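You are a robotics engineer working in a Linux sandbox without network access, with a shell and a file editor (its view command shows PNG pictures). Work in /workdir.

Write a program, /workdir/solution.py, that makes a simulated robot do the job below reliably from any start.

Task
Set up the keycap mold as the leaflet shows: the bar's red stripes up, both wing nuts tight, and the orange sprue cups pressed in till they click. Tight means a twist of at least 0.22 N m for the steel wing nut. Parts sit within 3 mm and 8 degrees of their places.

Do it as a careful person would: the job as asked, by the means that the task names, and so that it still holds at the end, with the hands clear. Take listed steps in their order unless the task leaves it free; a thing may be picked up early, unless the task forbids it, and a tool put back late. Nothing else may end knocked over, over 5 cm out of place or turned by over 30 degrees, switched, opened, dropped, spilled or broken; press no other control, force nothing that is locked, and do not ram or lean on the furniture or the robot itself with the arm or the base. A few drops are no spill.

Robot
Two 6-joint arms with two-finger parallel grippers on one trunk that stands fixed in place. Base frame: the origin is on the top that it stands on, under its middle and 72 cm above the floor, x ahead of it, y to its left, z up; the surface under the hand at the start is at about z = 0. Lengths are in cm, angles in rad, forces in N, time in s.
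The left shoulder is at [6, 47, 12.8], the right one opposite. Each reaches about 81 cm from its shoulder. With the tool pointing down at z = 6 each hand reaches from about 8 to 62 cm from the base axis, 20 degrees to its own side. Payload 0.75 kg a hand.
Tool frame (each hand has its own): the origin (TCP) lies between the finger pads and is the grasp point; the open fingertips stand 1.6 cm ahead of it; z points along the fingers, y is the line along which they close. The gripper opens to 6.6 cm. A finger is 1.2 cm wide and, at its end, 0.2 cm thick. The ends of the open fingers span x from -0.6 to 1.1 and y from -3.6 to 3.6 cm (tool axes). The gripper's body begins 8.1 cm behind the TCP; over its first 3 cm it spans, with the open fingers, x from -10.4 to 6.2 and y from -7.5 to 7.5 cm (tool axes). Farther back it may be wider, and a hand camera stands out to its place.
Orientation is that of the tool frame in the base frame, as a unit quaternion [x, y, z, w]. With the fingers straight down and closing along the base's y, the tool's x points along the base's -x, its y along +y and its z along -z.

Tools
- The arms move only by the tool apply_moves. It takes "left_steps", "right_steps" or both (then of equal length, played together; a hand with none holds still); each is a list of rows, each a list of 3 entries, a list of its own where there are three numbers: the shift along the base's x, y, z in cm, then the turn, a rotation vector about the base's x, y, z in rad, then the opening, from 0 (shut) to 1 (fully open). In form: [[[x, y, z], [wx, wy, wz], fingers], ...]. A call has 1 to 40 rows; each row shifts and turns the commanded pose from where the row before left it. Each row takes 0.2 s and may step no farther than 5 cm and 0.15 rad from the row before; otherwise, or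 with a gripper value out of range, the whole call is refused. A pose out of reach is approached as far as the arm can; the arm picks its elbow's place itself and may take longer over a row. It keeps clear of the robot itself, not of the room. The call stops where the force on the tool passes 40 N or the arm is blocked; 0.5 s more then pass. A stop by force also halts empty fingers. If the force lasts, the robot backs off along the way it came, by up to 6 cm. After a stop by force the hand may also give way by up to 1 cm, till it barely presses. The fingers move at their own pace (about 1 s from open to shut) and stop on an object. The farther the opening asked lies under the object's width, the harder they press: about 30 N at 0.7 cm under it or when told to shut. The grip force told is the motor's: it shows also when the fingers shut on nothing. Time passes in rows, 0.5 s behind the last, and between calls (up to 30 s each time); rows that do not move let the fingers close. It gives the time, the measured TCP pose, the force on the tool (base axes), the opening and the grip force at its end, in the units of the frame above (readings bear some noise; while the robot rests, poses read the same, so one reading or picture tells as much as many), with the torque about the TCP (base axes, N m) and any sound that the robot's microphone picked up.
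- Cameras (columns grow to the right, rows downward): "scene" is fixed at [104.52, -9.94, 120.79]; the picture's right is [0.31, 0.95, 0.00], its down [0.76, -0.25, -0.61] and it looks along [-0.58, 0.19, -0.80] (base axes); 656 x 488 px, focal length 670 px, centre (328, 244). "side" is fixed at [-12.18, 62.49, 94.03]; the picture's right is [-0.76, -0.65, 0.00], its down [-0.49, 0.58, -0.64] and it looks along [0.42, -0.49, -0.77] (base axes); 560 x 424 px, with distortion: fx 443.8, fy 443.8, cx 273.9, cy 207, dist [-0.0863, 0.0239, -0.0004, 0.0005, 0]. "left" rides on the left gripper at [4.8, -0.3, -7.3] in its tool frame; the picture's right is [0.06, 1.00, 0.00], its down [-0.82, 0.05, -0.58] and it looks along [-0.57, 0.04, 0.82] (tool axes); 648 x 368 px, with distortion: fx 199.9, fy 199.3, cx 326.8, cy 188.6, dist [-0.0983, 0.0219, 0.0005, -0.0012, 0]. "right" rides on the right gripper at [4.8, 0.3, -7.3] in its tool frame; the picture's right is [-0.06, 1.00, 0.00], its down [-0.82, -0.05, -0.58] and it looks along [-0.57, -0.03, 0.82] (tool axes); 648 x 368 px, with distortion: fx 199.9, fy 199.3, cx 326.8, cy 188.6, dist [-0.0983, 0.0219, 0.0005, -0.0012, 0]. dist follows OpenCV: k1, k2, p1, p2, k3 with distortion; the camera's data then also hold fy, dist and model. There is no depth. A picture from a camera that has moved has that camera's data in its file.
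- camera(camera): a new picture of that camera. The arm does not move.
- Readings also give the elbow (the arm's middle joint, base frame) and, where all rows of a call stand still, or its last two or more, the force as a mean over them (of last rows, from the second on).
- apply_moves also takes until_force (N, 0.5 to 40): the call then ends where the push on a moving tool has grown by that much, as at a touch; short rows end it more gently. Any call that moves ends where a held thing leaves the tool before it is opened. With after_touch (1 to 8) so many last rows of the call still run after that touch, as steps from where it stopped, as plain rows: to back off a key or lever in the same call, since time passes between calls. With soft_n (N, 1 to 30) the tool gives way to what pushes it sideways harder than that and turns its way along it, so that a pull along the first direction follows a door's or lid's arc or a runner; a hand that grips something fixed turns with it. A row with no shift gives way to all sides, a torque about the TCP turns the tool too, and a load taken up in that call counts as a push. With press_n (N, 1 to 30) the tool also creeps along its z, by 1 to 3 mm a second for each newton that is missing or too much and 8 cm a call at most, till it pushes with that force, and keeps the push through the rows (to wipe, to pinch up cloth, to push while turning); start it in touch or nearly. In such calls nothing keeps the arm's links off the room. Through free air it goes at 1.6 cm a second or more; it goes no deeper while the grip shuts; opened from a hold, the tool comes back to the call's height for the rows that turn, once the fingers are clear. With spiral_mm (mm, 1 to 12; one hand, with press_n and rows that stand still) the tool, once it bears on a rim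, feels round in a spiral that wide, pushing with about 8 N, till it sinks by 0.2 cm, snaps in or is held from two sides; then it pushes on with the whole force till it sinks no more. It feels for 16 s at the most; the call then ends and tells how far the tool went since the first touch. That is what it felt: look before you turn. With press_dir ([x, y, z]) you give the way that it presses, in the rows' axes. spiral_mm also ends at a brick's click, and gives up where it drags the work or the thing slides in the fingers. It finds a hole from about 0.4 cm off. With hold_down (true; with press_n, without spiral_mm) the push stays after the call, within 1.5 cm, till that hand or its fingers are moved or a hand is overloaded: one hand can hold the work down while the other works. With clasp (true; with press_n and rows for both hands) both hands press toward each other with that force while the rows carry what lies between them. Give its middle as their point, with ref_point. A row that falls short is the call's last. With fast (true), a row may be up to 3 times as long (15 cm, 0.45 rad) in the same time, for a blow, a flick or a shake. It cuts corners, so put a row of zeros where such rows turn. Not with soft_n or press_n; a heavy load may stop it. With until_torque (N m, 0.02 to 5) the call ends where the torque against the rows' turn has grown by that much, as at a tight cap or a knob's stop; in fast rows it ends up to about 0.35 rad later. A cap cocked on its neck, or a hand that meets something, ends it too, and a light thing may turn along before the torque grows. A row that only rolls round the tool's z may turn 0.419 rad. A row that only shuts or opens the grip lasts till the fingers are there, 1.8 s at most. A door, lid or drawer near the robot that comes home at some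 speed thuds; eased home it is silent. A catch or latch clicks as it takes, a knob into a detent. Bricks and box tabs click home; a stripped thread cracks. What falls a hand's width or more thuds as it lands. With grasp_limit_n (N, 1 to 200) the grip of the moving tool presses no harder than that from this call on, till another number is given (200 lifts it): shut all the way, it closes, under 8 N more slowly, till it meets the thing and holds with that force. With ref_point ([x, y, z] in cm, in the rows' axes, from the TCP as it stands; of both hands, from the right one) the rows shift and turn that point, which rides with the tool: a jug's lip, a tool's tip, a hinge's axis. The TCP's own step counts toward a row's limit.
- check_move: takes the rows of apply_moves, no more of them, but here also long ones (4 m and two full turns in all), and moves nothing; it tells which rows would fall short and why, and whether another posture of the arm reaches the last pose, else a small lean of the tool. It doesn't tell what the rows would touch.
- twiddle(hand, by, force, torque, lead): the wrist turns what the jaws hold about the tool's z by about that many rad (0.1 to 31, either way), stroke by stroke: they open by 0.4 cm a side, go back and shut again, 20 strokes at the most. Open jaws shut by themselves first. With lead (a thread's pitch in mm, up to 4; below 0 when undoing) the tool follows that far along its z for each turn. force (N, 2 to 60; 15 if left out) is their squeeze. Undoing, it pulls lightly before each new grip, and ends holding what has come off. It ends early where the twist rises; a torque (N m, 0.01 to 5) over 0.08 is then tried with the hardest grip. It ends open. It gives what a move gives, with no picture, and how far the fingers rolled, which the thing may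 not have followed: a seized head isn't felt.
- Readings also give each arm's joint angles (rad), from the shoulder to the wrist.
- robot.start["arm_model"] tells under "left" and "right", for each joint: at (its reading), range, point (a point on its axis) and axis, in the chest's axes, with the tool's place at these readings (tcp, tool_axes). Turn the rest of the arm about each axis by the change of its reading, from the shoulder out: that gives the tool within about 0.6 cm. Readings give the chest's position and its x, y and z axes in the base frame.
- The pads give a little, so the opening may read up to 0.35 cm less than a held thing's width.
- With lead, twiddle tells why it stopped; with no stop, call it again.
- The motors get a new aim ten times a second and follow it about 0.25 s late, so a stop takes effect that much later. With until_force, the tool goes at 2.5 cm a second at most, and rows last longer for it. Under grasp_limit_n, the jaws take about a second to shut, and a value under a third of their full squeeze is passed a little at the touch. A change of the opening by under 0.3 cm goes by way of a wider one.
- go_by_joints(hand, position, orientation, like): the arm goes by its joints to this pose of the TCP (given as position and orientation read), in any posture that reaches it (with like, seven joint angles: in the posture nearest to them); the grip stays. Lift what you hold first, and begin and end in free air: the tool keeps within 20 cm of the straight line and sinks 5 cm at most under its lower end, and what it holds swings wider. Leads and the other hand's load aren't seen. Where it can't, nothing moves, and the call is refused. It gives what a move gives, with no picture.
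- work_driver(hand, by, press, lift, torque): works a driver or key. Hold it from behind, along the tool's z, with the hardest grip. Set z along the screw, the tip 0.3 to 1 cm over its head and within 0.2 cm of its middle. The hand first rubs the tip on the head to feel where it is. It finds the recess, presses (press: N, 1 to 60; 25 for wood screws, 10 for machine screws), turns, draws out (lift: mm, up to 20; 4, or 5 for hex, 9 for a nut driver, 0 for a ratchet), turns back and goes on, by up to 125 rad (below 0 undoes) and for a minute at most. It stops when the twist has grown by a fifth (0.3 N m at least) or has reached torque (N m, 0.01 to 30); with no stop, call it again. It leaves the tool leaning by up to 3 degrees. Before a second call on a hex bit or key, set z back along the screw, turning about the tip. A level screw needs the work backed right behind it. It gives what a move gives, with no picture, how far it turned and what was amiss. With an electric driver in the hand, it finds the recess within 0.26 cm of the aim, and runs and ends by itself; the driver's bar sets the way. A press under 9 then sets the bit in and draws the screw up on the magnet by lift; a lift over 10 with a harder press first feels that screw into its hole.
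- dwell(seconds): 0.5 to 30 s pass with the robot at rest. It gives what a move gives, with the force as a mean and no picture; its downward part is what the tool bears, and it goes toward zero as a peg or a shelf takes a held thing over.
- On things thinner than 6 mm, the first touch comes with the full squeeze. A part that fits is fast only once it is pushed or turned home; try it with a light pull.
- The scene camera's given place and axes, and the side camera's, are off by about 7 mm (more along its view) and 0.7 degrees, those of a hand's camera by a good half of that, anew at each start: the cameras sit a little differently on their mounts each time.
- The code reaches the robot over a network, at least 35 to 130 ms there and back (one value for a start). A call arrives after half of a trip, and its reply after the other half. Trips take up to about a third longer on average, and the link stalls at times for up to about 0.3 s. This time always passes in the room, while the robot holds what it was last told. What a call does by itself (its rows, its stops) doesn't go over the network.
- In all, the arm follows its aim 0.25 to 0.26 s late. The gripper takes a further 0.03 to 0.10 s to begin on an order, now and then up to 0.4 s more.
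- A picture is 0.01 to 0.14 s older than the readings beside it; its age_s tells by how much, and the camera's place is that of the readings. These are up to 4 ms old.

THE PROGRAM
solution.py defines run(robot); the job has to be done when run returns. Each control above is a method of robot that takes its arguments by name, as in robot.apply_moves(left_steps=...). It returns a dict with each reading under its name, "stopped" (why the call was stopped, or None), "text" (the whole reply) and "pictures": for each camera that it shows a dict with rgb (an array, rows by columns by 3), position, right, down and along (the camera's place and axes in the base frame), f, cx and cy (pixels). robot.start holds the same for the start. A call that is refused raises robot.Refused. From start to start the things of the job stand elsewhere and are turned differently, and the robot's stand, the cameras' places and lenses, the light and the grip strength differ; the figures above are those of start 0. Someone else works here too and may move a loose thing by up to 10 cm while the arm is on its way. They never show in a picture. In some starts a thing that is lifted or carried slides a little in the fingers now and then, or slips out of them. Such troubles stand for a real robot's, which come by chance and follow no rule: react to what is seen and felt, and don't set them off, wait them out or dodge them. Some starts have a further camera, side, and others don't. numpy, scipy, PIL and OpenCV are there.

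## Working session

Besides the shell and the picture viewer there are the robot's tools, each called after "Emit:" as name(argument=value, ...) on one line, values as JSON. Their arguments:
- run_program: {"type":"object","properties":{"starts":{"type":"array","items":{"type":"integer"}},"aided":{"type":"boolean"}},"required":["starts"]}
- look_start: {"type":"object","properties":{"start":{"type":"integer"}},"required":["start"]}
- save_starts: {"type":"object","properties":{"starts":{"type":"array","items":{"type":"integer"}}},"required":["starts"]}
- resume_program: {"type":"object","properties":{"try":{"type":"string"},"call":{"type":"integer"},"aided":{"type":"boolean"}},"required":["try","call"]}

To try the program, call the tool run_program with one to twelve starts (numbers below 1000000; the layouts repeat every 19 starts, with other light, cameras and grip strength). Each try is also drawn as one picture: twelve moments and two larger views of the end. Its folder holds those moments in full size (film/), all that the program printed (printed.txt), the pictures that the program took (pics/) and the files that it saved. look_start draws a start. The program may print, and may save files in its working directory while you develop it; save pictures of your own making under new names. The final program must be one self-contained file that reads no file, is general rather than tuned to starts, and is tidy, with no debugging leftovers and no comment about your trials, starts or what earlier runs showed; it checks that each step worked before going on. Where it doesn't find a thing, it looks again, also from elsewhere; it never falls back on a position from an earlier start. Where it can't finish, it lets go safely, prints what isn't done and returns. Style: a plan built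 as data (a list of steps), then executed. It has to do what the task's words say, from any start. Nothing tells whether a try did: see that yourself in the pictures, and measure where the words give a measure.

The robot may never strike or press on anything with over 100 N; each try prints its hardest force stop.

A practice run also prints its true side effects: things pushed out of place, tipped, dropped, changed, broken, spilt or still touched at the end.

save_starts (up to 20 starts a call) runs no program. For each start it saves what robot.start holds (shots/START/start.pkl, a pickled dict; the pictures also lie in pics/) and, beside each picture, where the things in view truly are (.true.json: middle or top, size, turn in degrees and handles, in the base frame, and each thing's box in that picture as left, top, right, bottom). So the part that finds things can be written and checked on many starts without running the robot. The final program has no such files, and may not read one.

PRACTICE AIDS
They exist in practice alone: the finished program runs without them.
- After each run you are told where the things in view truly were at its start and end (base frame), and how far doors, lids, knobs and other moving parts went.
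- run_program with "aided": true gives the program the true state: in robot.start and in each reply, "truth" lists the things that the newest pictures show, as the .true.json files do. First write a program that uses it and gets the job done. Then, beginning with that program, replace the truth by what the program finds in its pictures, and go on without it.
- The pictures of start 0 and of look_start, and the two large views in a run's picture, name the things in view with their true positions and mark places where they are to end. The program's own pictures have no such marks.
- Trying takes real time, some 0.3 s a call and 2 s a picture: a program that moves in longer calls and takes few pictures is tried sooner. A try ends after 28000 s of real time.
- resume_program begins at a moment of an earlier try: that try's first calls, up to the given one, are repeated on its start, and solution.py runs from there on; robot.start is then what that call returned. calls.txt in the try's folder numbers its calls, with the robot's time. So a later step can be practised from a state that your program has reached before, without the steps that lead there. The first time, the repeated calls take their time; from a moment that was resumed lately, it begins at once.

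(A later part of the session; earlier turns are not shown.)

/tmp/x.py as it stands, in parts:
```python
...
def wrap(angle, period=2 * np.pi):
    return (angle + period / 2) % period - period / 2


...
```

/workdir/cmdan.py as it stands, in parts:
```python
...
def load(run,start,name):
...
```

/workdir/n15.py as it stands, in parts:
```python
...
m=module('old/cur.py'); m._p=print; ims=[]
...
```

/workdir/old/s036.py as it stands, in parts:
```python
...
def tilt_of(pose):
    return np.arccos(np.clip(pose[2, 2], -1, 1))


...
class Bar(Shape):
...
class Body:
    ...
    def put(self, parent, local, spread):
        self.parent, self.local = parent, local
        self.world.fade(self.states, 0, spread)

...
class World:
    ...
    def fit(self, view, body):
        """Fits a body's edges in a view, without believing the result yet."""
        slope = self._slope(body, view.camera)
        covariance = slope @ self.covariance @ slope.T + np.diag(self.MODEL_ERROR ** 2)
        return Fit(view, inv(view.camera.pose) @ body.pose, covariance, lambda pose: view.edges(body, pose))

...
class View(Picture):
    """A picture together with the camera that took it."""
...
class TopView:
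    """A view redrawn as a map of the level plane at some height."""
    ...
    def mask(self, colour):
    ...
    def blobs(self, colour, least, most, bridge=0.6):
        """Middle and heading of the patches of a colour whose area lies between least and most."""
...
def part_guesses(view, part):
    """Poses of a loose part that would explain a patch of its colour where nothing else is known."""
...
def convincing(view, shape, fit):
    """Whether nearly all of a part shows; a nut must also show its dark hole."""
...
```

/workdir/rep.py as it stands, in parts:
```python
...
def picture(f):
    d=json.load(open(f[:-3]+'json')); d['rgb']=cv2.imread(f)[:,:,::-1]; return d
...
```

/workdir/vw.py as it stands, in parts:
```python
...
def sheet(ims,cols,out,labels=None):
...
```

```bash
cd /workdir && cat src/c_vision.py src/d_world.py
```

```text
# ---------------------------------------------------------------- pictures

class Picture:
    DIRECTIONS = 12

    def __init__(self, data):
        self.given_pose = frame(data["position"], np.array([data["right"], data["down"], data["along"]]).T)
        self.focal = np.array([data["f"], data.get("fy", data["f"])])
        self.centre = np.array([data["cx"], data["cy"]]) - 0.5
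        self.dist = np.array(data.get("dist", np.zeros(5)), float)
        rgb = np.asarray(data["rgb"], np.float32)
        self.size = np.array(rgb.shape[1::-1])
        self.rgb = self.balanced(rgb)
        self._channels, self._distances = {}, {}

    @staticmethod
    def balanced(rgb):
        """Evens out a hand camera's colour cast, which shows on the dark fingers, and its brightness."""
        some = cv2.blur(rgb, (5, 5))[::4, ::4].reshape(-1, 3)
        cast = some[np.argsort(some.sum(1))[:len(some) // 4]].mean(0) * (0.97, 1, 1.06) + 0.1
        gain = cast.mean() / cast
        some = some * gain
        greys = some[(np.ptp(some, axis=1) < 0.2 * some.max(1)) & (some.min(1) > 60) & (some.max(1) < 220)]
        return rgb * np.float32(gain * 120 / (np.median(greys) if len(greys) > 100 else 120))

    def project(self, points):
        z = np.maximum(points[..., 2], 0.3)
        x, y = points[..., 0] / z, points[..., 1] / z
        r = x * x + y * y
        k1, k2, p1, p2, k3 = self.dist
        gain = 1 + r * (k1 + r * (k2 + r * k3))
        bent = np.stack([x * gain + 2 * p1 * x * y + p2 * (r + 2 * x * x),
                         y * gain + 2 * p2 * x * y + p1 * (r + 2 * y * y)], -1)
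        return bent * self.focal + self.centre

    def inside(self, pixels, margin=4):
        return ((pixels >= margin) & (pixels <= self.size - 1 - margin)).all(-1)

    def pixels_and_normals(self, pose, edges):
        pixels = self.project(transform(pose, edges[:, :3]))
        along = self.project(transform(pose, edges[:, :3] + 0.01 * edges[:, 3:])) - pixels
        along /= norm(along, axis=1, keepdims=True) + 1e-12
        return pixels, along[:, ::-1] * (1, -1)

    def channel(self, name):
        name = "light" if name == "any" else name
        if name not in self._channels:
            self._channels[name] = cv2.GaussianBlur(self.rgb @ np.float32(CHANNELS[name]), (0, 0), 0.6)
        return self._channels[name]

    def light_at(self, points):
        return cv2.remap(self.channel("light"), self.project(points)[None].astype(np.float32), None, cv2.INTER_LINEAR)[0]

    def distances(self, name):
        """For each direction, how far every pixel is from an edge that rises in that direction."""
        if name not in self._distances:
            smooth = cv2.GaussianBlur(self.channel(name), (0, 0), 0.7)
            gx, gy = cv2.Sobel(smooth, cv2.CV_32F, 1, 0), cv2.Sobel(smooth, cv2.CV_32F, 0, 1)
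            edge = cv2.Canny(gx.astype(np.int16), gy.astype(np.int16), 25, 42, L2gradient=True) > 0
            rise, maps = np.arctan2(gy[edge], gx[edge]), []
            for k in range(self.DIRECTIONS):
                match = np.cos(rise - 2 * np.pi * k / self.DIRECTIONS)
                free = np.ones(edge.shape, np.uint8)
                free[edge] = (abs(match) if name == "any" else match) < 0.88
                maps.append(cv2.distanceTransform(free, cv2.DIST_L2, 3))
            self._distances[name] = np.minimum(maps, 99).astype(np.float16)
        return self._distances[name]

    def nearest_edges(self, names, pixels, normals, reach):
        """How far along each normal the best edge lies, and whether there is one."""
        steps = np.arange(-reach - 1, reach + 1.01, 0.5)
        profile = np.zeros((len(pixels), len(steps)))
        for name, aside in itertools.product(sorted(set(names)), (-1, 0, 1)):
            k = names == name
            at = (pixels[k] + aside * normals[k, ::-1] * (1, -1))[:, None] + steps[:, None] * normals[k, None]
            profile[k] += cv2.remap(self.channel(name), at.astype(np.float32), None, cv2.INTER_CUBIC,
                                    borderMode=cv2.BORDER_REPLICATE) / 3
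        rise = profile[:, 2:] - profile[:, :-2]
        rise[names == "any"] = abs(rise[names == "any"])
        before, here, after, steps = rise[:, :-2], rise[:, 1:-1], rise[:, 2:], steps[2:-2]
        score = np.where((here >= before) & (here >= after) & (here > 4.5), here, 0)
        best = np.arange(len(pixels)), (score * np.exp(-0.5 * (steps / reach) ** 2)).argmax(1)
        bend = np.minimum(before[best] - 2 * here[best] + after[best], -1e-6)
        return steps[best[1]] + np.clip(0.25 * (before[best] - after[best]) / bend, -0.5, 0.5), score[best] > 0


class Fit:
    """The pose of an edge model in a picture, from a guess and that guess's covariance."""

    def __init__(self, picture, guess, covariance, edges_at):
        self.picture, self.guess, self.covariance, self.edges_at = picture, guess, covariance, edges_at
        self.pose, self.information = guess, np.zeros((6, 6))
        self.support = self.surprise = 0.0
        names, edges = edges_at(guess)
        self.count = len(edges)
        if self.count >= 16:
            self._search(names, edges)
            self._refine(*edges_at(self.pose))

    def good(self, support=0.6):
        return bool(self.count >= 16 and self.support >= support and self.surprise < 7)

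    def _flow(self, edges):
        """How the edges' pixels move with a twist of the model."""
        points = edges[:, :3]
        moves = [np.tile(e, (len(points), 1)) for e in np.eye(3)] + [np.cross(e, points) for e in np.eye(3)]
        pixels = self.picture.project(transform(self.pose, points + 1e-5 * np.array([0 * points] + moves)))
        return (pixels[1:] - pixels[0]) * 1e5

    def _search(self, names, edges):
        """Chamfer matching over poses drawn from the guess's spread, narrowed round by round."""
        picture, random = self.picture, np.random.default_rng(0)
        some = random.permutation(len(edges))[:150]
        names, edges = names[some], edges[some]
        root = np.linalg.cholesky(self.covariance)
        flow = root.T @ self._flow(edges).reshape(6, -1)
        spread, axes = np.linalg.eigh(flow @ flow.T / len(edges) + 1e-9 * np.eye(6))
        spread = np.sqrt(spread)
        if spread[-1] < 1:
            return
        normals = picture.pixels_and_normals(self.pose, edges)[1]
        way = np.round(np.arctan2(normals[:, 1], normals[:, 0]) / (2 * np.pi) * picture.DIRECTIONS).astype(int)
        rounds = [r for r in ((14, 7), (10, 5), (7, 3), (5, 2), (4, 1.2), (3, 0.7), (3, 0)) if r[1] < 1.5 * spread[-1]]
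        draws = 1.2 * random.normal(size=(3000 if spread[-1] > 5 else 800, 6))
        draws[0] = 0
        for cap, step in rounds:
            rotations, shifts = exp_twists(draws @ root.T)
            points = transform(self.guess, edges[:, :3] @ rotations.transpose(0, 2, 1) + shifts[:, None])
            at = np.clip(picture.project(points) + 0.5, 0, picture.size - 1).astype(int)
            cost = 0.003 * (draws ** 2).sum(1)
            for name in sorted(set(names)):
                k = names == name
                gaps = picture.distances(name)[way[k], at[:, k, 1], at[:, k, 0]].astype(float)
                cost += np.minimum(gaps, cap).sum(1) / cap / len(edges)
            best = draws[np.argsort(cost)[:30]]
            jitter = random.normal(size=(600, 6)) * np.minimum(0.5, 0.6 * step / spread)
            draws = np.vstack([best, np.repeat(best, 20, axis=0) + jitter @ axes.T])
        self.pose = self.guess @ exp_twist(root @ draws[0])

    def _refine(self, names, edges):
        """Robust Gauss-Newton steps; each colour may also bloom by a fraction of a pixel."""
        self.count = len(edges)
        if self.count < 16:
            return
        blooms = (names[:, None] == np.unique(names)).astype(float)
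        bloom = np.zeros(blooms.shape[1])
        prior = np.eye(6 + len(bloom)) / 0.25 ** 2
        prior[:6, :6] = inv(self.covariance)
        for reach in (4, 3, 2, 2, 2):
            pixels, normals = self.picture.pixels_and_normals(self.pose, edges)
            offsets, found = self.picture.nearest_edges(names, pixels, normals, reach)
            offsets -= blooms @ (bloom + 0.2)
            slope = np.c_[(self._flow(edges) * normals).sum(2).T, blooms]
            state, step = np.r_[log_twist(inv(self.guess) @ self.pose), bloom], np.zeros(len(prior))
            for _ in range(3):
                weight = found / (1 + ((offsets - slope @ step) / (0.25 * reach)) ** 2) / 0.6 ** 2
                total = (slope.T * weight) @ slope + prior
                step = np.linalg.solve(total, slope.T @ (weight * offsets) - prior @ state)
            self.pose, bloom = self.pose @ exp_twist(step[:6]), bloom + step[6:]
        self.information = inv(inv(total)[:6, :6]) - prior[:6, :6]
        self.support = np.mean(found & (abs(offsets - slope @ step) < 0.9))
        self.surprise = np.sqrt(state[:6] @ prior[:6, :6] @ state[:6])


# ---------------------------------------------------------------- what the robot believes

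class Body:
    """A rigid thing. Its pose is kept relative to its parent; six filter states are its error."""

    def __init__(self, world, name, shape=None):
        self.world, self.name, self.shape = world, name, shape
        self.states = world.add_states()
        self.parent = self.local = None

    @property
    def known(self):
        return self.local is not None

    @property
    def pose(self):
        return self.parent.pose @ self.local if self.parent else self.local

    def put(self, parent, local, spread):
        self.parent, self.local = parent, local
        self.world.fade(self.states, 0, spread)

    def loosen(self, spread):
        self.world.fade(self.states, 1, spread)

    def jacobian(self):
        """The body's twist in the room for a change of the filter's states."""
        result = self.parent.jacobian() if self.parent else np.zeros((6, len(self.world.covariance)))
        result[:, self.states] += adjoint(self.pose)
        return result

    def correct(self, change):
        if self.known:
            self.local = self.local @ exp_twist(change[self.states])


class Chain:
    """An arm's kinematics. Its true joints are the read ones plus a fixed and a wandering error."""
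    JOINTS = [0, 1, 3, 4, 5, 6]
    FIXED_ERROR = np.array([0.015, 0.018, 0.018, 0.04, 0.035, 0.06])
    WANDER = np.array([0.002, 0.003, 0.003, 0.004, 0.004, 0.004])

    def __init__(self, world, name, start):
        model = start["arm_model"][name]
        chest = frame(start["chest position"], np.array(start["chest axes"]).T)
        self.world, self.name, self.shape = world, name, Fingers()
        self.zero, self.limits = np.array(model["at"])[self.JOINTS], np.array(model["range"])[self.JOINTS]
        self.points = transform(chest, model["point"])[self.JOINTS]
        axes = np.array(model["axis"])[self.JOINTS] @ chest[:3, :3].T
        self.axes = axes / norm(axes, axis=1, keepdims=True)
        self.tool = chest @ frame(model["tcp"], np.array(model["tool_axes"]).T)
        self.read, self.fixed, self.wander = self.zero.copy(), np.zeros(6), np.zeros(6)
        self.fixed_states, self.wander_states = world.add_states(), world.add_states()
        world.fade(self.fixed_states, 0, self.FIXED_ERROR)
        world.fade(self.wander_states, 0, self.WANDER)

    @property
    def error(self):
        return self.fixed + self.wander

    @property
    def joints(self):
        return self.read + self.error

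    @property
    def pose(self):
        return self.forward(self.joints)[0]

    def forward(self, joints):
        """The tool's pose, and each joint's twist."""
        pose, points, axes = np.eye(4), [], []
        for point, axis, angle in zip(self.points, self.axes, joints - self.zero):
            points.append(transform(pose, point))
            axes.append(pose[:3, :3] @ axis)
            hinge = frame(turn=axis * angle)
            hinge[:3, 3] = point - hinge[:3, :3] @ point
            pose = pose @ hinge
        return pose @ self.tool, np.c_[np.cross(points, axes), axes].T

    def inverse(self, goal, joints, free=slice(None), tilt_weight=20.0):
        """The joints near the given ones that bring the tool closest to a pose."""
        joints, weight = np.array(joints, float), np.array([1, 1, 1, tilt_weight, tilt_weight, 20])
        for _ in range(40):
            pose, twists = self.forward(joints)
            tip = transform(pose, (0, 0, Fingers.TIP))
            miss = np.r_[transform(goal, (0, 0, Fingers.TIP)) - tip, turn_of(goal @ inv(pose))]
            slope = (adjoint(frame(-tip)) @ twists)[:, free] * weight[:, None]
            step = np.linalg.solve(slope.T @ slope + 0.1 * np.eye(slope.shape[1]), slope.T @ (miss * weight))
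            joints[free] += step / max(1, abs(step).max() / 0.4)
            if abs(step).max() < 1e-5:
                break
        return joints

    def take_reading(self, pose, roughly):
        read = self.inverse(pose, roughly)
        travel = norm(read - self.read)
        keep = np.exp(-0.4 * travel - min(0.04, 4 * travel))
        self.read, self.wander = read, keep * self.wander
        self.world.fade(self.wander_states, keep, self.WANDER * np.sqrt(1 - keep ** 2))

    def jacobian(self):
        result = np.zeros((6, len(self.world.covariance)))
        result[:, self.fixed_states] = result[:, self.wander_states] = self.forward(self.joints)[1]
        return result

    def correct(self, change):
        self.fixed, self.wander = self.fixed + change[self.fixed_states], self.wander + change[self.wander_states]


class World:
    """The Kalman filter over all bodies and arms."""
    MODEL_ERROR = np.array([0.012, 0.012, 0.025, 0.003, 0.002, 0.001])

    def __init__(self):
        self.covariance = np.zeros((0, 0))
        self.members, self.things = [], []

    def add_states(self):
        self.covariance = np.pad(self.covariance, (0, 6))
        return slice(len(self.covariance) - 6, len(self.covariance))

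    def add_thing(self, name, shape):
        thing = Body(self, name, shape)
        self.members.append(thing)
        self.things.append(thing)
        return thing

    def fade(self, states, keep, spread):
        self.covariance[states] *= keep
        self.covariance[:, states] *= keep
        self.covariance[states, states] += np.diag(np.square(spread))

    def hidden(self, eye, points, but=None):
        """Which points the known things hide from the eye."""
        result = np.zeros(len(points), bool)
        for thing in self.things:
            if thing.known and thing is not but:
                back = inv(thing.pose)
                own_eye, own_points = transform(back, eye), transform(back, points)
                for middle, half in thing.shape.solids:
                    result |= crossed(own_eye, own_points, middle, np.add(half, 0.12))
        return result

    def distance(self, points, but=None):
        """How near some points come to the known things."""
        return min(norm(np.maximum(abs(transform(inv(thing.pose), points) - middle) - half, 0), axis=1).min()
                   for thing in self.things if thing.known and thing is not but for middle, half in thing.shape.solids)

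    def _slope(self, body, camera):
        return adjoint(inv(body.pose)) @ (body.jacobian() - camera.jacobian())

    def fit(self, view, body):
        """Fits a body's edges in a view, without believing the result yet."""
        slope = self._slope(body, view.camera)
        covariance = slope @ self.covariance @ slope.T + np.diag(self.MODEL_ERROR ** 2)
        return Fit(view, inv(view.camera.pose) @ body.pose, covariance, lambda pose: view.edges(body, pose))

    def believe(self, view, body, fit):
        slope, weight = self._slope(body, view.camera), inv(fit.covariance)
        gain = self.covariance @ slope.T @ weight
        wanted = slope @ gain @ log_twist(inv(fit.guess) @ fit.pose)
        change = gain @ log_twist(inv(fit.guess) @ fit.pose)
        for _ in range(3):
            for member in self.members:
                member.correct(change)
            change = gain @ (wanted - log_twist(inv(view.camera.pose @ fit.guess) @ body.pose))
        self.covariance -= gain @ (fit.covariance - inv(weight + fit.information)) @ gain.T
        self.covariance = (self.covariance + self.covariance.T) / 2

    def observe(self, view, body, support=None, shift=None):
        """True if the body is seen where it should be or shifted a little, False if not, None if out of sight."""
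        fit, support = self.fit(view, body), support or body.shape.seen
        if shift and fit.count >= 16 and not fit.good(body.shape.found):
            covariance = self.covariance.copy()
            body.loosen(shift)
            shifted = self.fit(view, body)
            if shifted.count >= 30 and shifted.good(max(support + 0.1, fit.good(0) * fit.support + 0.12)):
                fit = shifted
            else:
                self.covariance = covariance
        if fit.good(support):
            self.believe(view, body, fit)
        return fit.good(support) if fit.count >= 16 else None


class View(Picture):
    """A picture together with the camera that took it."""

    def __init__(self, data, camera):
        super().__init__(data)
        self.camera = camera

    def finger_mask(self):
        mask = np.zeros(self.size[::-1], np.uint8)
        if self.camera.parent:
            for side, border in ((1, self.size[0]), (-1, 0)):
                corners = self.camera.parent.shape.corners(3.2, 7) * (1, side, 1)
                line = self.project(transform(inv(self.camera.local), corners))
                rest = [(line[-1, 0], self.size[1]), (border, self.size[1]), (border, line[0, 1])]
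                cv2.fillPoly(mask, [np.vstack([line, rest]).round().astype(np.int32)], 1)
        return cv2.dilate(mask, np.ones((5, 5), np.uint8)) > 0

    def shows(self, points):
        """Which points, given in the camera's frame, lie in the picture and beside the fingers."""
        pixels = self.project(points)
        at = np.clip(pixels + 0.5, 0, self.size - 1).astype(int)
        return self.inside(pixels) & (points[..., 2] > 2) & ~self.finger_mask()[at[..., 1], at[..., 0]]

    def edges(self, body, pose):
        """The colours and edges that a body shows when it has this pose in the camera's frame."""
        eye = inv(pose)[:3, 3]
        outline = list(body.shape.outline(eye))
        names = np.array([name for name, edges in outline for _ in edges])
        edges = np.vstack([edges for _, edges in outline])
        if body is self.camera.parent:
            return names, edges
        points, place = edges[:, :3], self.camera.pose @ pose
        seen = self.shows(transform(pose, points))
        seen &= ~body.world.hidden(transform(place, eye), transform(place, points), but=body)
        for middle, half in body.shape.solids:
            within = (abs(points - middle) < np.add(half, 0.15)).all(1)
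            seen &= within | ~crossed(eye, points, middle, half)
        return names[seen], edges[seen]
```

```bash
cd /workdir && cat src/f_arm.py; for f in n17.py n18.py n20.py n21.py n15.py exp5.py par.py; do echo "== $f"; cat $f; done
```

```text
# ---------------------------------------------------------------- moving an arm

DOWN = frame(turn=(0, np.pi, 0))
FULL_GAP = 6.6


def reported_pose(reply, name):
    return frame(reply[name + "_position"], Rotation.from_quat(reply[name + "_orientation"]).as_rotvec())


def tip_of(tool):
    return transform(tool, (0, 0, Fingers.TIP))


class Arm(Chain):
    """Drives an arm. Its joints sag, and stay put till their aims lead them by a dead band; the aims allow for both."""
    FINE = [1, 3, 4, 5]  # shoulder and wrist: small moves leave waist and elbow held by their friction
    LEAST_STEP = np.array([0.0015, 0.003, 0.002, 0.001, 0.001, 0.003])

    def __init__(self, robot, world, name):
        super().__init__(world, name, robot.start)
        self.robot, self.heard = robot, []
        self.wrist_way = np.sign(self.axes[5] @ self.tool[:3, 2])
        self.note(robot.start)
        mount = inv(self.pose) @ Picture(robot.start["pictures"][name]).given_pose
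        self.camera = Body(world, name + " camera")
        self.camera.put(self, mount, (0.3, 0.3, 0.45, 0.005, 0.005, 0.005))
        world.members += [self, self.camera]
        self.forget_aim()
        self.gap, self.side = FULL_GAP, np.sign(self.points[1, 1])

    def slack(self, joints):
        """Each joint's sag and dead band in a posture."""
        pose, twists = self.forward(joints)
        lever = (adjoint(frame(-transform(pose, (0, 0, -12)))) @ twists)[2]
        return (1e-3 * np.array([0, 0.61 * lever[1] - 0.3 * lever[2], 0.3 * lever[2], 0, 0, 0]),
                1e-3 * np.array([4.5, 1.3 + 0.24 * abs(lever[1]), 5.7, 2.5, 2.3, 5.5]))

    def posture(self, goal):
        """Elbow-up joints for a pose and how much room they leave, which is below zero out of reach."""
        way, start = goal[:2, 3] - self.points[1, :2], self.tool[:2, 3] - self.points[1, :2]
        seed = self.zero.copy()
        seed[0] += wrap(np.arctan2(way[1], way[0]) - np.arctan2(start[1], start[0])) * self.axes[0, 2]
        pose, twists = self.forward(seed)
        seed[5] += wrap(yaw_of(goal) - yaw_of(pose)) * twists[5, 5]
        joints = wrap(self.inverse(goal, seed))
        if norm(self.forward(joints)[0] - goal) > 0.02:
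            return joints, -1.0
        to_limits = min(*(joints - self.limits[:, 0]), *(self.limits[:, 1] - joints))
        return joints, min(to_limits - 0.1, joints[2] - 0.7, joints[4] - 0.3)

    def path(self, goals, stride):
        """Joints along straight lines through some poses, slowing toward the end."""
        result, joints = [], self.joints
        for goal in goals:
            begin, end = self.forward(joints)[0], self.posture(goal)[0]
            length = max(norm(goal[:3, 3] - begin[:3, 3]), 20 * abs(end - joints).max(),
                         28 * norm(turn_of(goal @ inv(begin))), 1e-6)
            left = [0.0]
            while left[-1] < length:
                left.append(left[-1] + (min(stride, 0.25 + left[-1]) if goal is goals[-1] else stride))
            for share in 1 - np.array(left[-2::-1]) / left[-1]:
                between = joints + share * (end - joints)
                pose = self.forward(between)[0]
                pose[:3, 3] = begin[:3, 3] + share * (goal[:3, 3] - begin[:3, 3])
                result.append(self.inverse(pose, between))
            joints = end
        return result

    def move(self, *goals, stride=3.5, gap=None, touching=False):
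        self.follow(self.path(goals, stride), gap, touching)

    def nudge(self, goal, gap=None, touching=False, stride=0.3):
        """A short, slow and exact move of the fingertips."""
        begin = self.joints
        end = self.inverse(goal, begin, self.FINE, tilt_weight=0.0)
        count = max(2, int(np.ceil(abs((end - begin) * (50, 50, 30, 20, 20, 5)).max() / stride)))
        self.follow(np.linspace(begin, end, count + 1)[1:], gap, touching)

    def stir(self, goal, radius):
        """Presses toward a goal while the fingertips spiral out and in again."""
        shares = np.linspace(0, 1, 32)
        offsets = radius * np.sin(np.pi * shares) * np.exp(8j * np.pi * shares)
        self.follow([self.inverse(frame((offset.real, offset.imag, 0)) @ goal, self.joints, self.FINE, tilt_weight=0.0)
                     for offset in offsets], touching=True)

    def set_gap(self, gap):
        """Eases off any push, then opens or shuts the fingers; gives the gap that they reach."""
        rows = self.rows_to(self.read + self.slack(self.read)[0])
        self.gap = float(np.clip(gap, 0, FULL_GAP))
        self.send(rows + [[[0, 0, 0], [0, 0, 0], self.gap / FULL_GAP]])
        return self.shape.gap

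    def roll(self, by, **options):
        """Turns the last joint alone, about the tool's z."""
        count = int(abs(by) / 0.41) + 1
        turn = self.forward(self.aim)[1][3:, 5] * self.wrist_way * by / count
        self.aim[5] += self.wrist_way * by
        self.send([[[0, 0, 0], turn.tolist(), self.gap / FULL_GAP]] * count, **options)

    def wring(self, by, **options):
        """Rolls a little, and gives way to what pushes the hand sideways."""
        aside = self.force * (1, 1, 0)
        shift = aside / max(norm(aside), 1) * np.clip(0.035 * (norm(aside) - 2), 0, 0.15)
        goal = frame(shift) @ self.forward(self.aim)[0] @ frame(turn=(0, 0, by))
        self.send(self.rows_to(self.inverse(goal, self.aim)), **options)

    @property
    def wrist(self):
        return self.wrist_way * self.read[5]

    @property
    def force(self):
        return np.array(self.reply[self.name + "_contact_force"])

    @property
    def twist(self):
        return self.reply[self.name + "_moment"][2]

    def follow(self, path, gap=None, touching=False, **options):
        """Goes through true joint angles; unless touching, learns from the result where the robot's aims are."""
        self.gap = self.gap if gap is None else float(np.clip(gap, 0, FULL_GAP))
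        rows, resting, way = [], self.read, np.zeros(6)
        for joints in np.array(path) - self.error:
            moving = abs(joints - resting) > np.where((joints - resting) * way > 0, 0, self.LEAST_STEP)
            way = np.where(moving, np.sign(joints - resting), way)
            resting = np.where(moving, joints, resting)
            sag, band = self.slack(resting)
            rows += self.rows_to(resting + sag + way * band)
        for first in range(0, len(rows), 40):
            self.send(rows[first:first + 40], **options)
        if not touching:
            miss = self.read - resting
            self.aim += miss * np.where(self.sure & (abs(miss) < 0.012), 0.3, 0.8)
            self.sure |= way != 0

    def rows_to(self, aim):
        begin, end = self.forward(self.aim)[0], self.forward(aim)[0]
        shift, turn = end[:3, 3] - begin[:3, 3], turn_of(end @ inv(begin))
        count = int(max(norm(shift) / 4.9, norm(turn) / 0.148)) + 1
        self.aim = aim
        return [[(shift / count).tolist(), (turn / count).tolist(), self.gap / FULL_GAP]] * count

    def send(self, rows, **options):
        try:
            self.note(self.robot.apply_moves(**{self.name + "_steps": rows}, **options))
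        except self.robot.Refused as refusal:
            self.forget_aim()
            raise Trouble(f"the {self.name} arm refused a move: {refusal}") from refusal
        if self.reply["stopped"]:
            self.forget_aim()
            if not options:
                raise Trouble(self.reply["stopped"])

    def forget_aim(self):
        self.aim, self.sure = self.read + self.slack(self.read)[0], np.zeros(6, bool)

    def note(self, reply):
        self.reply, self.shape.gap = reply, reply[self.name + "_grip_width"]
        self.heard += re.findall(r"\w+", str(reply.get("heard") or ""))
        self.take_reading(reported_pose(reply, self.name), np.array(reply[self.name + "_joint angles"])[self.JOINTS])

    def look(self):
        return View(self.robot.camera(camera=self.name)["pictures"][self.name], self.camera)


== n17.py
from n10 import *
import traceback
m=module('/tmp/x.py'); m._p=lambda *a,**k:0; m._tb=traceback; m._D={'n':0}; m._truth=lambda w:[]
def ld(p,r):
    u=pickle.Unpickler(open(p,'rb')); u.persistent_load=lambda k:r; return u.load()
m._load=ld; out=[]; look=m.Job.look; r=Replay(sys.argv[1])
class P(pickle.Pickler):
    def persistent_id(s,o): return 'robot' if isinstance(o,Replay) else None
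def l2(s,arm):
    if r.n>int(sys.argv[2]): raise End()
    v=look(s,arm); b=io.BytesIO(); P(b).dump(s); out.append((r.n,r.file,arm.name,b.getvalue(),[t for t in r.log[r.n-1][2].get('truth',[]) if 'cup' in t['name']])); return v
m.Job.look=l2
try:
    with contextlib.redirect_stdout(io.StringIO()): m._run(r)
except Exception as e: print(repr(e))
print(r.n,len(out)); pickle.dump(out,open(sys.argv[1]+'/looks2.pkl','wb'))
== n18.py
from n15 import *
ims=[]; tops=[]
for n,f,name,b,tr in sum([pickle.load(open(a+'/looks2.pkl','rb')) for a in sys.argv[1:]],[]):
    u=pickle.Unpickler(io.BytesIO(b)); u.persistent_load=lambda k:None; j=u.load()
    arm=j.arms[name=='right']
    if arm.pose[2,3]<14: continue
    v=m.View(picture(f),arm.camera); p=[c for c in j.cups if not c.parent][0]
    for c in j.cups:
        if not c.parent: c.local=None
    if n in (17,232,240):
        t=m.TopView(v,.9); tops+=[np.clip(v.rgb,0,255).astype('uint8')[:280,:560],np.dstack([t.light*t.valid,t.light*t.valid+60*t.mask('board'),t.light*t.valid]).clip(0,255).astype('uint8')]
    res={}
    for k,sh in enumerate(m.CUP_SHAPES):
        p.shape=sh
        for pose,spread in m.part_guesses(v,p):
            key=[t['tilt'] for t in tr if np.linalg.norm(pose[:2,3]-t['centre'][:2])<2.5]
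            if key==[0]: continue
            p.put(None,pose,spread); ft=j.world.fit(v,p); key=str(key)+' d%.0f'%np.linalg.norm(ft.guess[:3,3])
            res.setdefault(key,[0]*4)[k]=max(res.get(key,[0]*4)[k],round(100*float(ft.support*ft.good(0))))
    if res: print(n,name[0],res)
sheet(tops,2,'v/a.png')
== n20.py
from n15 import *
ims=[]
for n,f,name,b,tr in pickle.load(open(sys.argv[1]+'/looks2.pkl','rb')):
    if str(n) not in sys.argv[2:]: continue
    u=pickle.Unpickler(io.BytesIO(b)); u.persistent_load=lambda k:None; j=u.load()
    arm=j.arms[name=='right']; v=m.View(picture(f),arm.camera); p=j.cups[0]; p.shape=m.CUP_SHAPES[2]
    t=m.TopView(v,.9+1.54); print(n,[(b,round(t.bare(b,4),2)) for b,_ in t.blobs('orange',.5,40)],len(list(m.part_guesses(v,p))))
    ims+=[np.clip(v.rgb,0,255).astype('uint8')[:200,150:500],zoom(np.dstack([t.light*t.valid+150*t.mask('orange'),t.light*t.valid+60*t.mask('board'),t.light*t.valid]).clip(0,255).astype('uint8'),50,100,225,200,2)]
    k=(np.linalg.norm(t.places-(34.1,-28.7),axis=2)<.8); print(np.percentile(t.saturation[k],[10,50,90]),np.percentile(t.hue[k],[10,50,90]))
sheet(ims,4,'v/a.png')
== n21.py
from n15 import *
import time
tot=[]; ims=[]
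for run in sys.argv[1:]:
    r=Replay(run); m._p=lambda *a,**k:0
    if len(r.log)<10: continue
    j=m.Job(r); look=m.Job.look; res=[]
    def l2(s,arm):
        v=look(s,arm); W=s.world; cov=W.covariance.copy(); keep=[(c.local,c.shape) for c in s.cups]; p=s.cups[0]
        for c in s.cups: c.local=None
        best={}
        for k,sh in enumerate(m.CUP_SHAPES):
            p.shape=sh
            for pose,spread in m.part_guesses(v,p):
                p.put(None,pose,spread); ft=W.fit(v,p); at=(v.camera.pose@ft.pose)[:2,3]
                key=next((i for i,y in enumerate((-22.5,-27.8,-33.1)) if np.hypot(*(at-(38.2,y)))<2.5),-1)
                sh.found,f0=0,sh.found; ok=m.convincing(v,sh,ft); sh.found=f0
                b=best.setdefault(key,[0,0]); b[k>0]=max(b[k>0],round(100*ft.support*ok))
        for key,b in best.items():
            if b[0]<80 and b[1]>60: res.append((r.n,key,b))
        for c,(l,sh) in zip(s.cups,keep): c.local,c.shape=l,sh
        W.covariance=cov; return v
    m.Job.look=l2
    try: j.get_bearings(); e=''
    except Exception as x: e=repr(x)
    m.Job.look=look; print(run[-2:],r.n,e,[type(c.shape).__name__[0] for c in j.cups if c.known],res,flush=True)
== n15.py
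from n10 import *
from numpy.linalg import inv
m=module('old/cur.py'); m._p=print; ims=[]
def show(v,ft,body,k=5):
    names,e=v.edges(body,ft.pose); px,nr=v.pixels_and_normals(ft.pose,e); off,fd=v.nearest_edges(names,px,nr,2); ok=fd&(abs(off-.2)<.9)
    x,y=px.mean(0).astype(int); R=160//k
    im=zoom(cv2.copyMakeBorder(np.clip(v.rgb,0,255).astype('uint8'),R,R,R,R,0),x,y,x+2*R,y+2*R,k)
    for p,o in zip(px,ok): cv2.circle(im,tuple(((p-(x-R,y-R)+.5)*k).astype(int).tolist()),2,(0,255,0) if o else (0,0,255),-1)
    return im
if __name__=='__main__':
  for f,name,b in pickle.load(open('/tmp/inv.pkl','rb')):
    u=pickle.Unpickler(io.BytesIO(b)); u.persistent_load=lambda k:None; j=u.load()
    arm=j.arms[name=='right']; v=m.View(picture(f),arm.camera); p=j.cups[1]; p.shape=m.CUP_SHAPES[2]
    for pose,spread in m.part_guesses(v,p):
        p.put(None,pose,spread); ft=j.world.fit(v,p); ims.append(show(v,ft,p)); print(ft.support,ft.count,ft.surprise,(v.camera.pose@ft.pose)[:3,3])
  sheet(ims,4,'v/a.png')
== exp5.py
def _run(robot):
    j=_load(_JOB,robot); j.mishap=False; b=j.bar
    for to in (frame((0,7,0))@b.pose, frame((17,-3,-1))@b.pose@frame(turn=(0,0,.15))):
        try:
            j.survey(); print('SURVEY',b.pose[:3,3],np.degrees(tilt_of(b.pose)),_truth('bar'))
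            _,arm,grip,a,c=j.choose(b,b.pose,to,np.pi); old=b.pose
            b.put(None,b.pose@a,AT_REST); j.pick(arm,b,grip); j.set_down(arm,b,to@c); b.local=None
        except Exception: print(_tb.format_exc()); j.free_hands()
    j.execute(('bar',j.mount,b)); j.stand_back()
== par.py
_JOB='/workdir/runs/030_start47/job_118.pkl'
```

```bash
cd /workdir && cat n10.py rep.py dev.py; ls runs/036_start47 | head -50; cat old/s036.py dev.py exp5.py par.py > /dev/null; cat old/s036.py exp5.py par.py > /tmp/x.py; time python3 n17.py runs/036_start47 999
```

```text
from rep import *; from vw import *
import sys
np.set_printoptions(precision=2,suppress=True,linewidth=200)
def resume(src,run,upto=9999):
    m=module(src); m._p=lambda *a,**k:0; m._D={'n':0}
    f=[f for f in sorted(glob.glob(run+'/job*')) if int(f[-7:-4])<=upto][-1]; n=int(f[-7:-4])
    r=Replay(run)
    for i in range(n):
        if r.log[i][0]=='camera': next(r.files)
    r.n=n
    u=pickle.Unpickler(open(f,'rb')); u.persistent_load=lambda k:r
    return m,r,u.load()
if __name__=='__main__':
    m,r,j=resume('old/s014.py','runs/014_start12',425); from sol import *
    fp=m.find_part; ims=[]
    def fp2(v,p):
        t=TopView(v,.9+1.54); print(r.n,v.camera.name,[(b,round(t.bare(b,4),2)) for b,_ in t.blobs('orange',.5,40)],t.mask('orange').sum()/25)
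        for pose,spread in part_guesses(v,p):
            p.put(None,pose,spread); f=p.world.fit(v,p); print('   ',pose[:2,3],f.support,f.count,f.surprise)
        p.local=None
        if 'right' in v.camera.name: ims.append(np.clip(v.rgb,0,255).astype('uint8')[:260])
        if len(ims)==4: sheet(ims,2,'v/a.png'); sys.exit()
        return fp(v,p)
    m.find_part=fp2
    j.execute(('x',j.mount,j.cups[1]))
"""Replays a run offline with given source; hook(job, arm, n) is called before each look."""
import pickle, json, glob, cv2, numpy as np, types, sys, io, contextlib
class End(Exception): pass
class Replay:
    Refused=RuntimeError
    def __init__(s, run):
        s.log=pickle.load(open(run+'/dev.pkl','rb'))[0]; s.n=0
        s.files=iter([f for f in sorted(glob.glob(run+'/pics/*.png'),key=lambda f:int(f.split('/')[-1].split('_')[0])) if '/000_' not in f][-sum(l[0]=='camera' for l in s.log):])
        import os
        s.start=pickle.load(open(run+'/start.pkl' if os.path.exists(run+'/start.pkl') else 'shots/%s/start.pkl'%run.split('start')[-1],'rb'))
    def __getattr__(s,name):
        if name.startswith('__'): raise AttributeError(name)
        def call(**k):
            if s.n>=len(s.log): raise End()
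            n,kk,r=s.log[s.n]; s.n+=1
            if n!=name: raise End('diverged at %d'%s.n)
            r=dict(r)
            if n=='camera':
                f=next(s.files); d=json.load(open(f[:-3]+'json')); d['rgb']=cv2.imread(f)[:,:,::-1]; r['pictures']={k['camera']:d}; s.file=f
            return r
        return call
def module(path,name='sol'):
    m=sys.modules[name]=types.ModuleType(name); m._truth=lambda w:0
    exec(compile(open(path).read(),path,'exec'),m.__dict__); return m
def picture(f):
    d=json.load(open(f[:-3]+'json')); d['rgb']=cv2.imread(f)[:,:,::-1]; return d
if __name__=='__main__':
    m=module(sys.argv[1])
    for run in sys.argv[2:]:
        r=Replay(run); out={}
        look=m.Arm.look
        def l2(s):
            v=look(s); rb=[a.robot for a in s.world.members if hasattr(a,'robot')]
            for a in s.world.members:
                if hasattr(a,'robot'): a.robot=None
            out[r.n]=(r.file,pickle.dumps((s.world,s)))
            for a in s.world.members:
                if hasattr(a,'robot'): a.robot=r
            return v
        m.Arm.look=l2
        try:
            with contextlib.redirect_stdout(io.StringIO()): m.run(r)
        except Exception as e: print(run,repr(e),r.n)
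        m.Arm.look=look
        pickle.dump(out,open(run+'/looks.pkl','wb'))


# ======== development harness ========
import pickle as _pk, time as _tm, os as _os, traceback as _tb
np.set_printoptions(precision=3, suppress=True, linewidth=200)
_LOG = []; _FOL = []; _D = {'n': 0}
class _Robot:
    def __init__(s, r): s._r = r; s.start = r.start; s.Refused = r.Refused
    def __getattr__(s, n):
        def call(**k):
            r = getattr(s._r, n)(**k); _D['n'] += 1
            _LOG.append((n, k, {a: b for a, b in r.items() if a != 'pictures'}))
            if r.get('t'): _D['t'] = r['t']
            if r.get('truth'): _D['truth'] = r['truth']
            extra = {a: b for a, b in r.items() if b and not a.startswith(('left', 'right', 'chest', 'stopped ')) and a not in ('t', 'text', 'truth', 'pictures', 'taken')}
            if extra: print('   >>', _D['n'], n, extra)
            return r
        return call
def _overlay(v, bodies, k=2):
    im = cv2.resize(np.clip(v.rgb, 0, 255).astype('uint8'), None, fx=k, fy=k, interpolation=cv2.INTER_CUBIC)
    for b in bodies:
        if not b.known: continue
        T = inv(v.camera.pose) @ b.pose
        col = (0, 255, 0) if getattr(v, 'seen', {}).get(b) else (255, 0, 255)
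        for p in v.project(transform(T, v.edges(b, T)[1][:, :3])): cv2.circle(im, tuple((((p + .5) * k - .5) * 16).round().astype(int)), 12, col, -1, cv2.LINE_AA, 4)
    return im
_fit = World.fit
def _fit2(s, view, body):
    f = _fit(s, view, body); view.__dict__.setdefault('fits', {})[body.name] = f.count >= 16 and '%d%s' % (f.support * 100, ('' if f.surprise < 3.5 else '/%.0f' % f.surprise) + ('' if f.good(body.shape.seen) else '!'))
    return f
World.fit = _fit2
_look = Job.look
def _short(n): return n[6:] if 'clamp' in n else ''.join(w[:2] for w in n.split() if w not in ('for', 'the'))
def _look2(s, arm, *a, **k):
    v = _look(s, arm, *a, **k); _D['job'] = s
    cv2.imwrite('ov_%03d.jpg' % _D['n'], _overlay(v, s.world.things)[:600, :, ::-1], [1, 88])
    print('   [%d t%.0f] look' % (_D['n'], _D.get('t', 0)), arm.name[0], ' '.join('%s:%s' % (_short(n), f) for n, f in v.__dict__.get('fits', {}).items() if f))
    return v
Job.look = _look2
_follow = Arm.follow
def _follow2(s, path, gap=None, touching=False, **k):
    b = s.read.copy(); want = np.array(path) - s.error; a0 = s.aim.copy()
    _follow(s, path, gap, touching, **k)
    _FOL.append(dict(h=s.name, n=_D['n'], before=b, want=want, got=s.read.copy(), aim0=a0, touching=touching))
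Arm.follow = _follow2
import sys as _sys, types as _ty
_m = _sys.modules['sol'] = _ty.ModuleType('sol')
for _n, _c in list(globals().items()):
    if isinstance(_c, type) and _c.__module__ == Trouble.__module__ and _c is not Trouble and not _n.startswith('_'): _c.__module__ = 'sol'; setattr(_m, _n, _c)
class _P(_pk.Pickler):
    def persistent_id(s, o): return 'robot' if isinstance(o, _Robot) else None
def _load(path, robot):
    u = _pk.Unpickler(open(path, 'rb')); u.persistent_load = lambda k: robot
    return u.load()
def _truth(word):
    return [(t['centre'], t['yaw'], t['tilt']) for t in _D.get('truth', []) if word in t['name']]
def _p(*a, grip=None, part=None):
    if grip is not None: _D['grip'] = grip
    if part is not None: a += (log_twist(part.local @ _D['grip']).round(2),)
    print('  ', *a)
_execute = Job.execute
def _execute2(s, step):
    print('== STEP', step[0], 'call', _D['n'])
    r = _execute(s, step)
    _P(open('job_%03d.pkl' % _D['n'], 'wb')).dump(s)
    return r
Job.execute = _execute2
_run = run
def run(robot):
    t = _tm.time(); _pk.dump(robot.start, open('start.pkl', 'wb'))
    try: _run(_Robot(robot))
    except Exception: print(_tb.format_exc())
    _pk.dump((_LOG, _FOL), open('dev.pkl', 'wb'))
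    print(' ' * globals().get('_PAD', 3000) + 'real %.0f' % (_tm.time() - t))
calls.txt
dev.pkl
film
film.png
job_102.pkl
ov_003.jpg
ov_005.jpg
ov_007.jpg
ov_010.jpg
ov_014.jpg
ov_016.jpg
ov_018.jpg
ov_020.jpg
ov_022.jpg
ov_024.jpg
ov_026.jpg
ov_028.jpg
ov_034.jpg
ov_036.jpg
ov_038.jpg
ov_040.jpg
ov_042.jpg
ov_044.jpg
ov_046.jpg
ov_049.jpg
ov_052.jpg
ov_055.jpg
ov_058.jpg
ov_060.jpg
ov_062.jpg
ov_064.jpg
ov_068.jpg
ov_070.jpg
ov_072.jpg
ov_074.jpg
ov_076.jpg
ov_078.jpg
ov_080.jpg
ov_082.jpg
ov_085.jpg
ov_087.jpg
ov_089.jpg
ov_091.jpg
ov_093.jpg
ov_095.jpg
ov_097.jpg
ov_099.jpg
ov_102.jpg
pics
printed.txt
104 43
real	0m8.473s
user	0m8.433s
sys	0m0.297s
```

```bash
cd /workdir && cp old/s036.py old/cur.py && cat > n22.py <<'E'
from n15 import *
ims=[]
for n,f,name,b,tr in pickle.load(open(sys.argv[1]+'/looks2.pkl','rb')):
    u=pickle.Unpickler(io.BytesIO(b)); u.persistent_load=lambda k:None; j=u.load()
    arm=j.arms[name=='right']
    if j.bar.known: continue
    v=m.View(picture(f),arm.camera); p=j.bar; p.shape=m.Bar()
    t=m.TopView(v,2.5); res=[]
    for pose,spread in m.part_guesses(v,p):
        p.put(None,pose,spread); ft=j.world.fit(v,p); P=v.camera.pose@ft.pose
        res.append((round(ft.support,2),ft.count,round(ft.surprise,1),m.convincing(v,p.shape,ft),P[:3,3],round(np.degrees(m.tilt_of(P)),1)))
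    print(n,name[0],arm.pose[:3,3].round(0),'red',round(t.mask('red').sum()/25),[b for b,_ in t.blobs('red',3,300,3)],*res)
E
python3 n22.py runs/036_start47
```

```text
16 l [25. 12. 21.] red 2 [array([55.87, 29.38])]
18 r [ 25. -12.  21.] red 2 []
20 l [34. 26. 17.] red 5 [array([55.19, 28.65])]
22 r [ 34. -26.  17.] red 2 []
24 l [21. 27. 17.] red 12 [array([18.13, 13.91]), array([26.72,  8.38])] (np.float64(1.0), 260, np.float64(4.5), True, array([18.06,  8.49,  1.79]), np.float64(4.0))
34 l [25. 12. 21.] red 5 [array([19.41,  3.1 ]), array([55.88, 29.9 ])]
36 r [ 25. -12.  21.] red 2 []
38 l [34. 26. 17.] red 4 [array([55.18, 28.65])]
40 r [ 34. -26.  17.] red 2 []
42 l [21. 27. 17.] red 10 [array([18.71, 13.7 ]), array([26.66,  8.38])]
44 r [ 21. -27.  17.] red 1 []
46 l [36.  8. 18.] red 0 []
49 r [36. -8. 18.] red 1 []
52 l [20.  5. 18.] red 0 []
55 r [20. -5. 18.] red 0 []
58 l [40. 36. 20.] red 1 [array([53.51, 28.51])]
60 r [ 40. -36.  20.] red 1 []
62 l [26. 40. 20.] red 13 [array([19.79, 11.08]), array([26.24,  7.98]), array([56.88, 50.44]), array([55.8 , 26.96])]
64 r [ 26. -40.  20.] red 0 []
68 l [25. 12. 21.] red 2 [array([55.99, 29.99])]
70 r [ 25. -12.  21.] red 2 []
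72 l [34. 26. 17.] red 4 [array([55.17, 28.99])]
74 r [ 34. -26.  17.] red 2 []
76 l [21. 27. 17.] red 11 [array([18.67, 13.1 ]), array([19.33,  2.26]), array([26.58,  8.35])] (np.float64(1.0), 260, np.float64(4.3), True, array([18.97,  7.42,  1.7 ]), np.float64(3.6))
```

```bash
cd /workdir && cat > n23.py <<'E'
from n15 import *
ims=[]
for n,f,name,b,tr in pickle.load(open(sys.argv[1]+'/looks2.pkl','rb')):
    if str(n) not in sys.argv[2:]: continue
    u=pickle.Unpickler(io.BytesIO(b)); u.persistent_load=lambda k:None; j=u.load()
    arm=j.arms[name=='right']
    v=m.View(picture(f),arm.camera)
    t=m.TopView(v,2.5)
    ims+=[np.clip(v.rgb,0,255).astype('uint8')]
    k=(abs(t.places[...,0]-19)<2)&(abs(t.places[...,1]-7)<9)&t.valid&(abs(m.wrap(t.hue,360))<50)&(t.saturation>.1)
    print(n,k.sum()/25,np.percentile(t.saturation[k],[10,50,90]),np.percentile(m.wrap(t.hue[k],360),[10,50,90]),np.percentile(t.light[k],[10,50,90]))
sheet(ims,2,'v/a.png')
E
python3 n23.py runs/036_start47 16 34 42 52
```

```text
16 11.16 [0.11 0.18 0.22] [-19.88  -8.34  -4.59] [120.65 158.59 196.81]
34 24.64 [0.12 0.23 0.3 ] [-15.12  -5.87  -1.9 ] [120.57 157.31 201.01]
42 26.56 [0.13 0.25 0.36] [-13.3   -4.02   0.72] [117.82 166.43 225.39]
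52 15.36 [0.11 0.16 0.2 ] [-14.88  -7.59  -2.91] [117.34 135.73 177.26]
```

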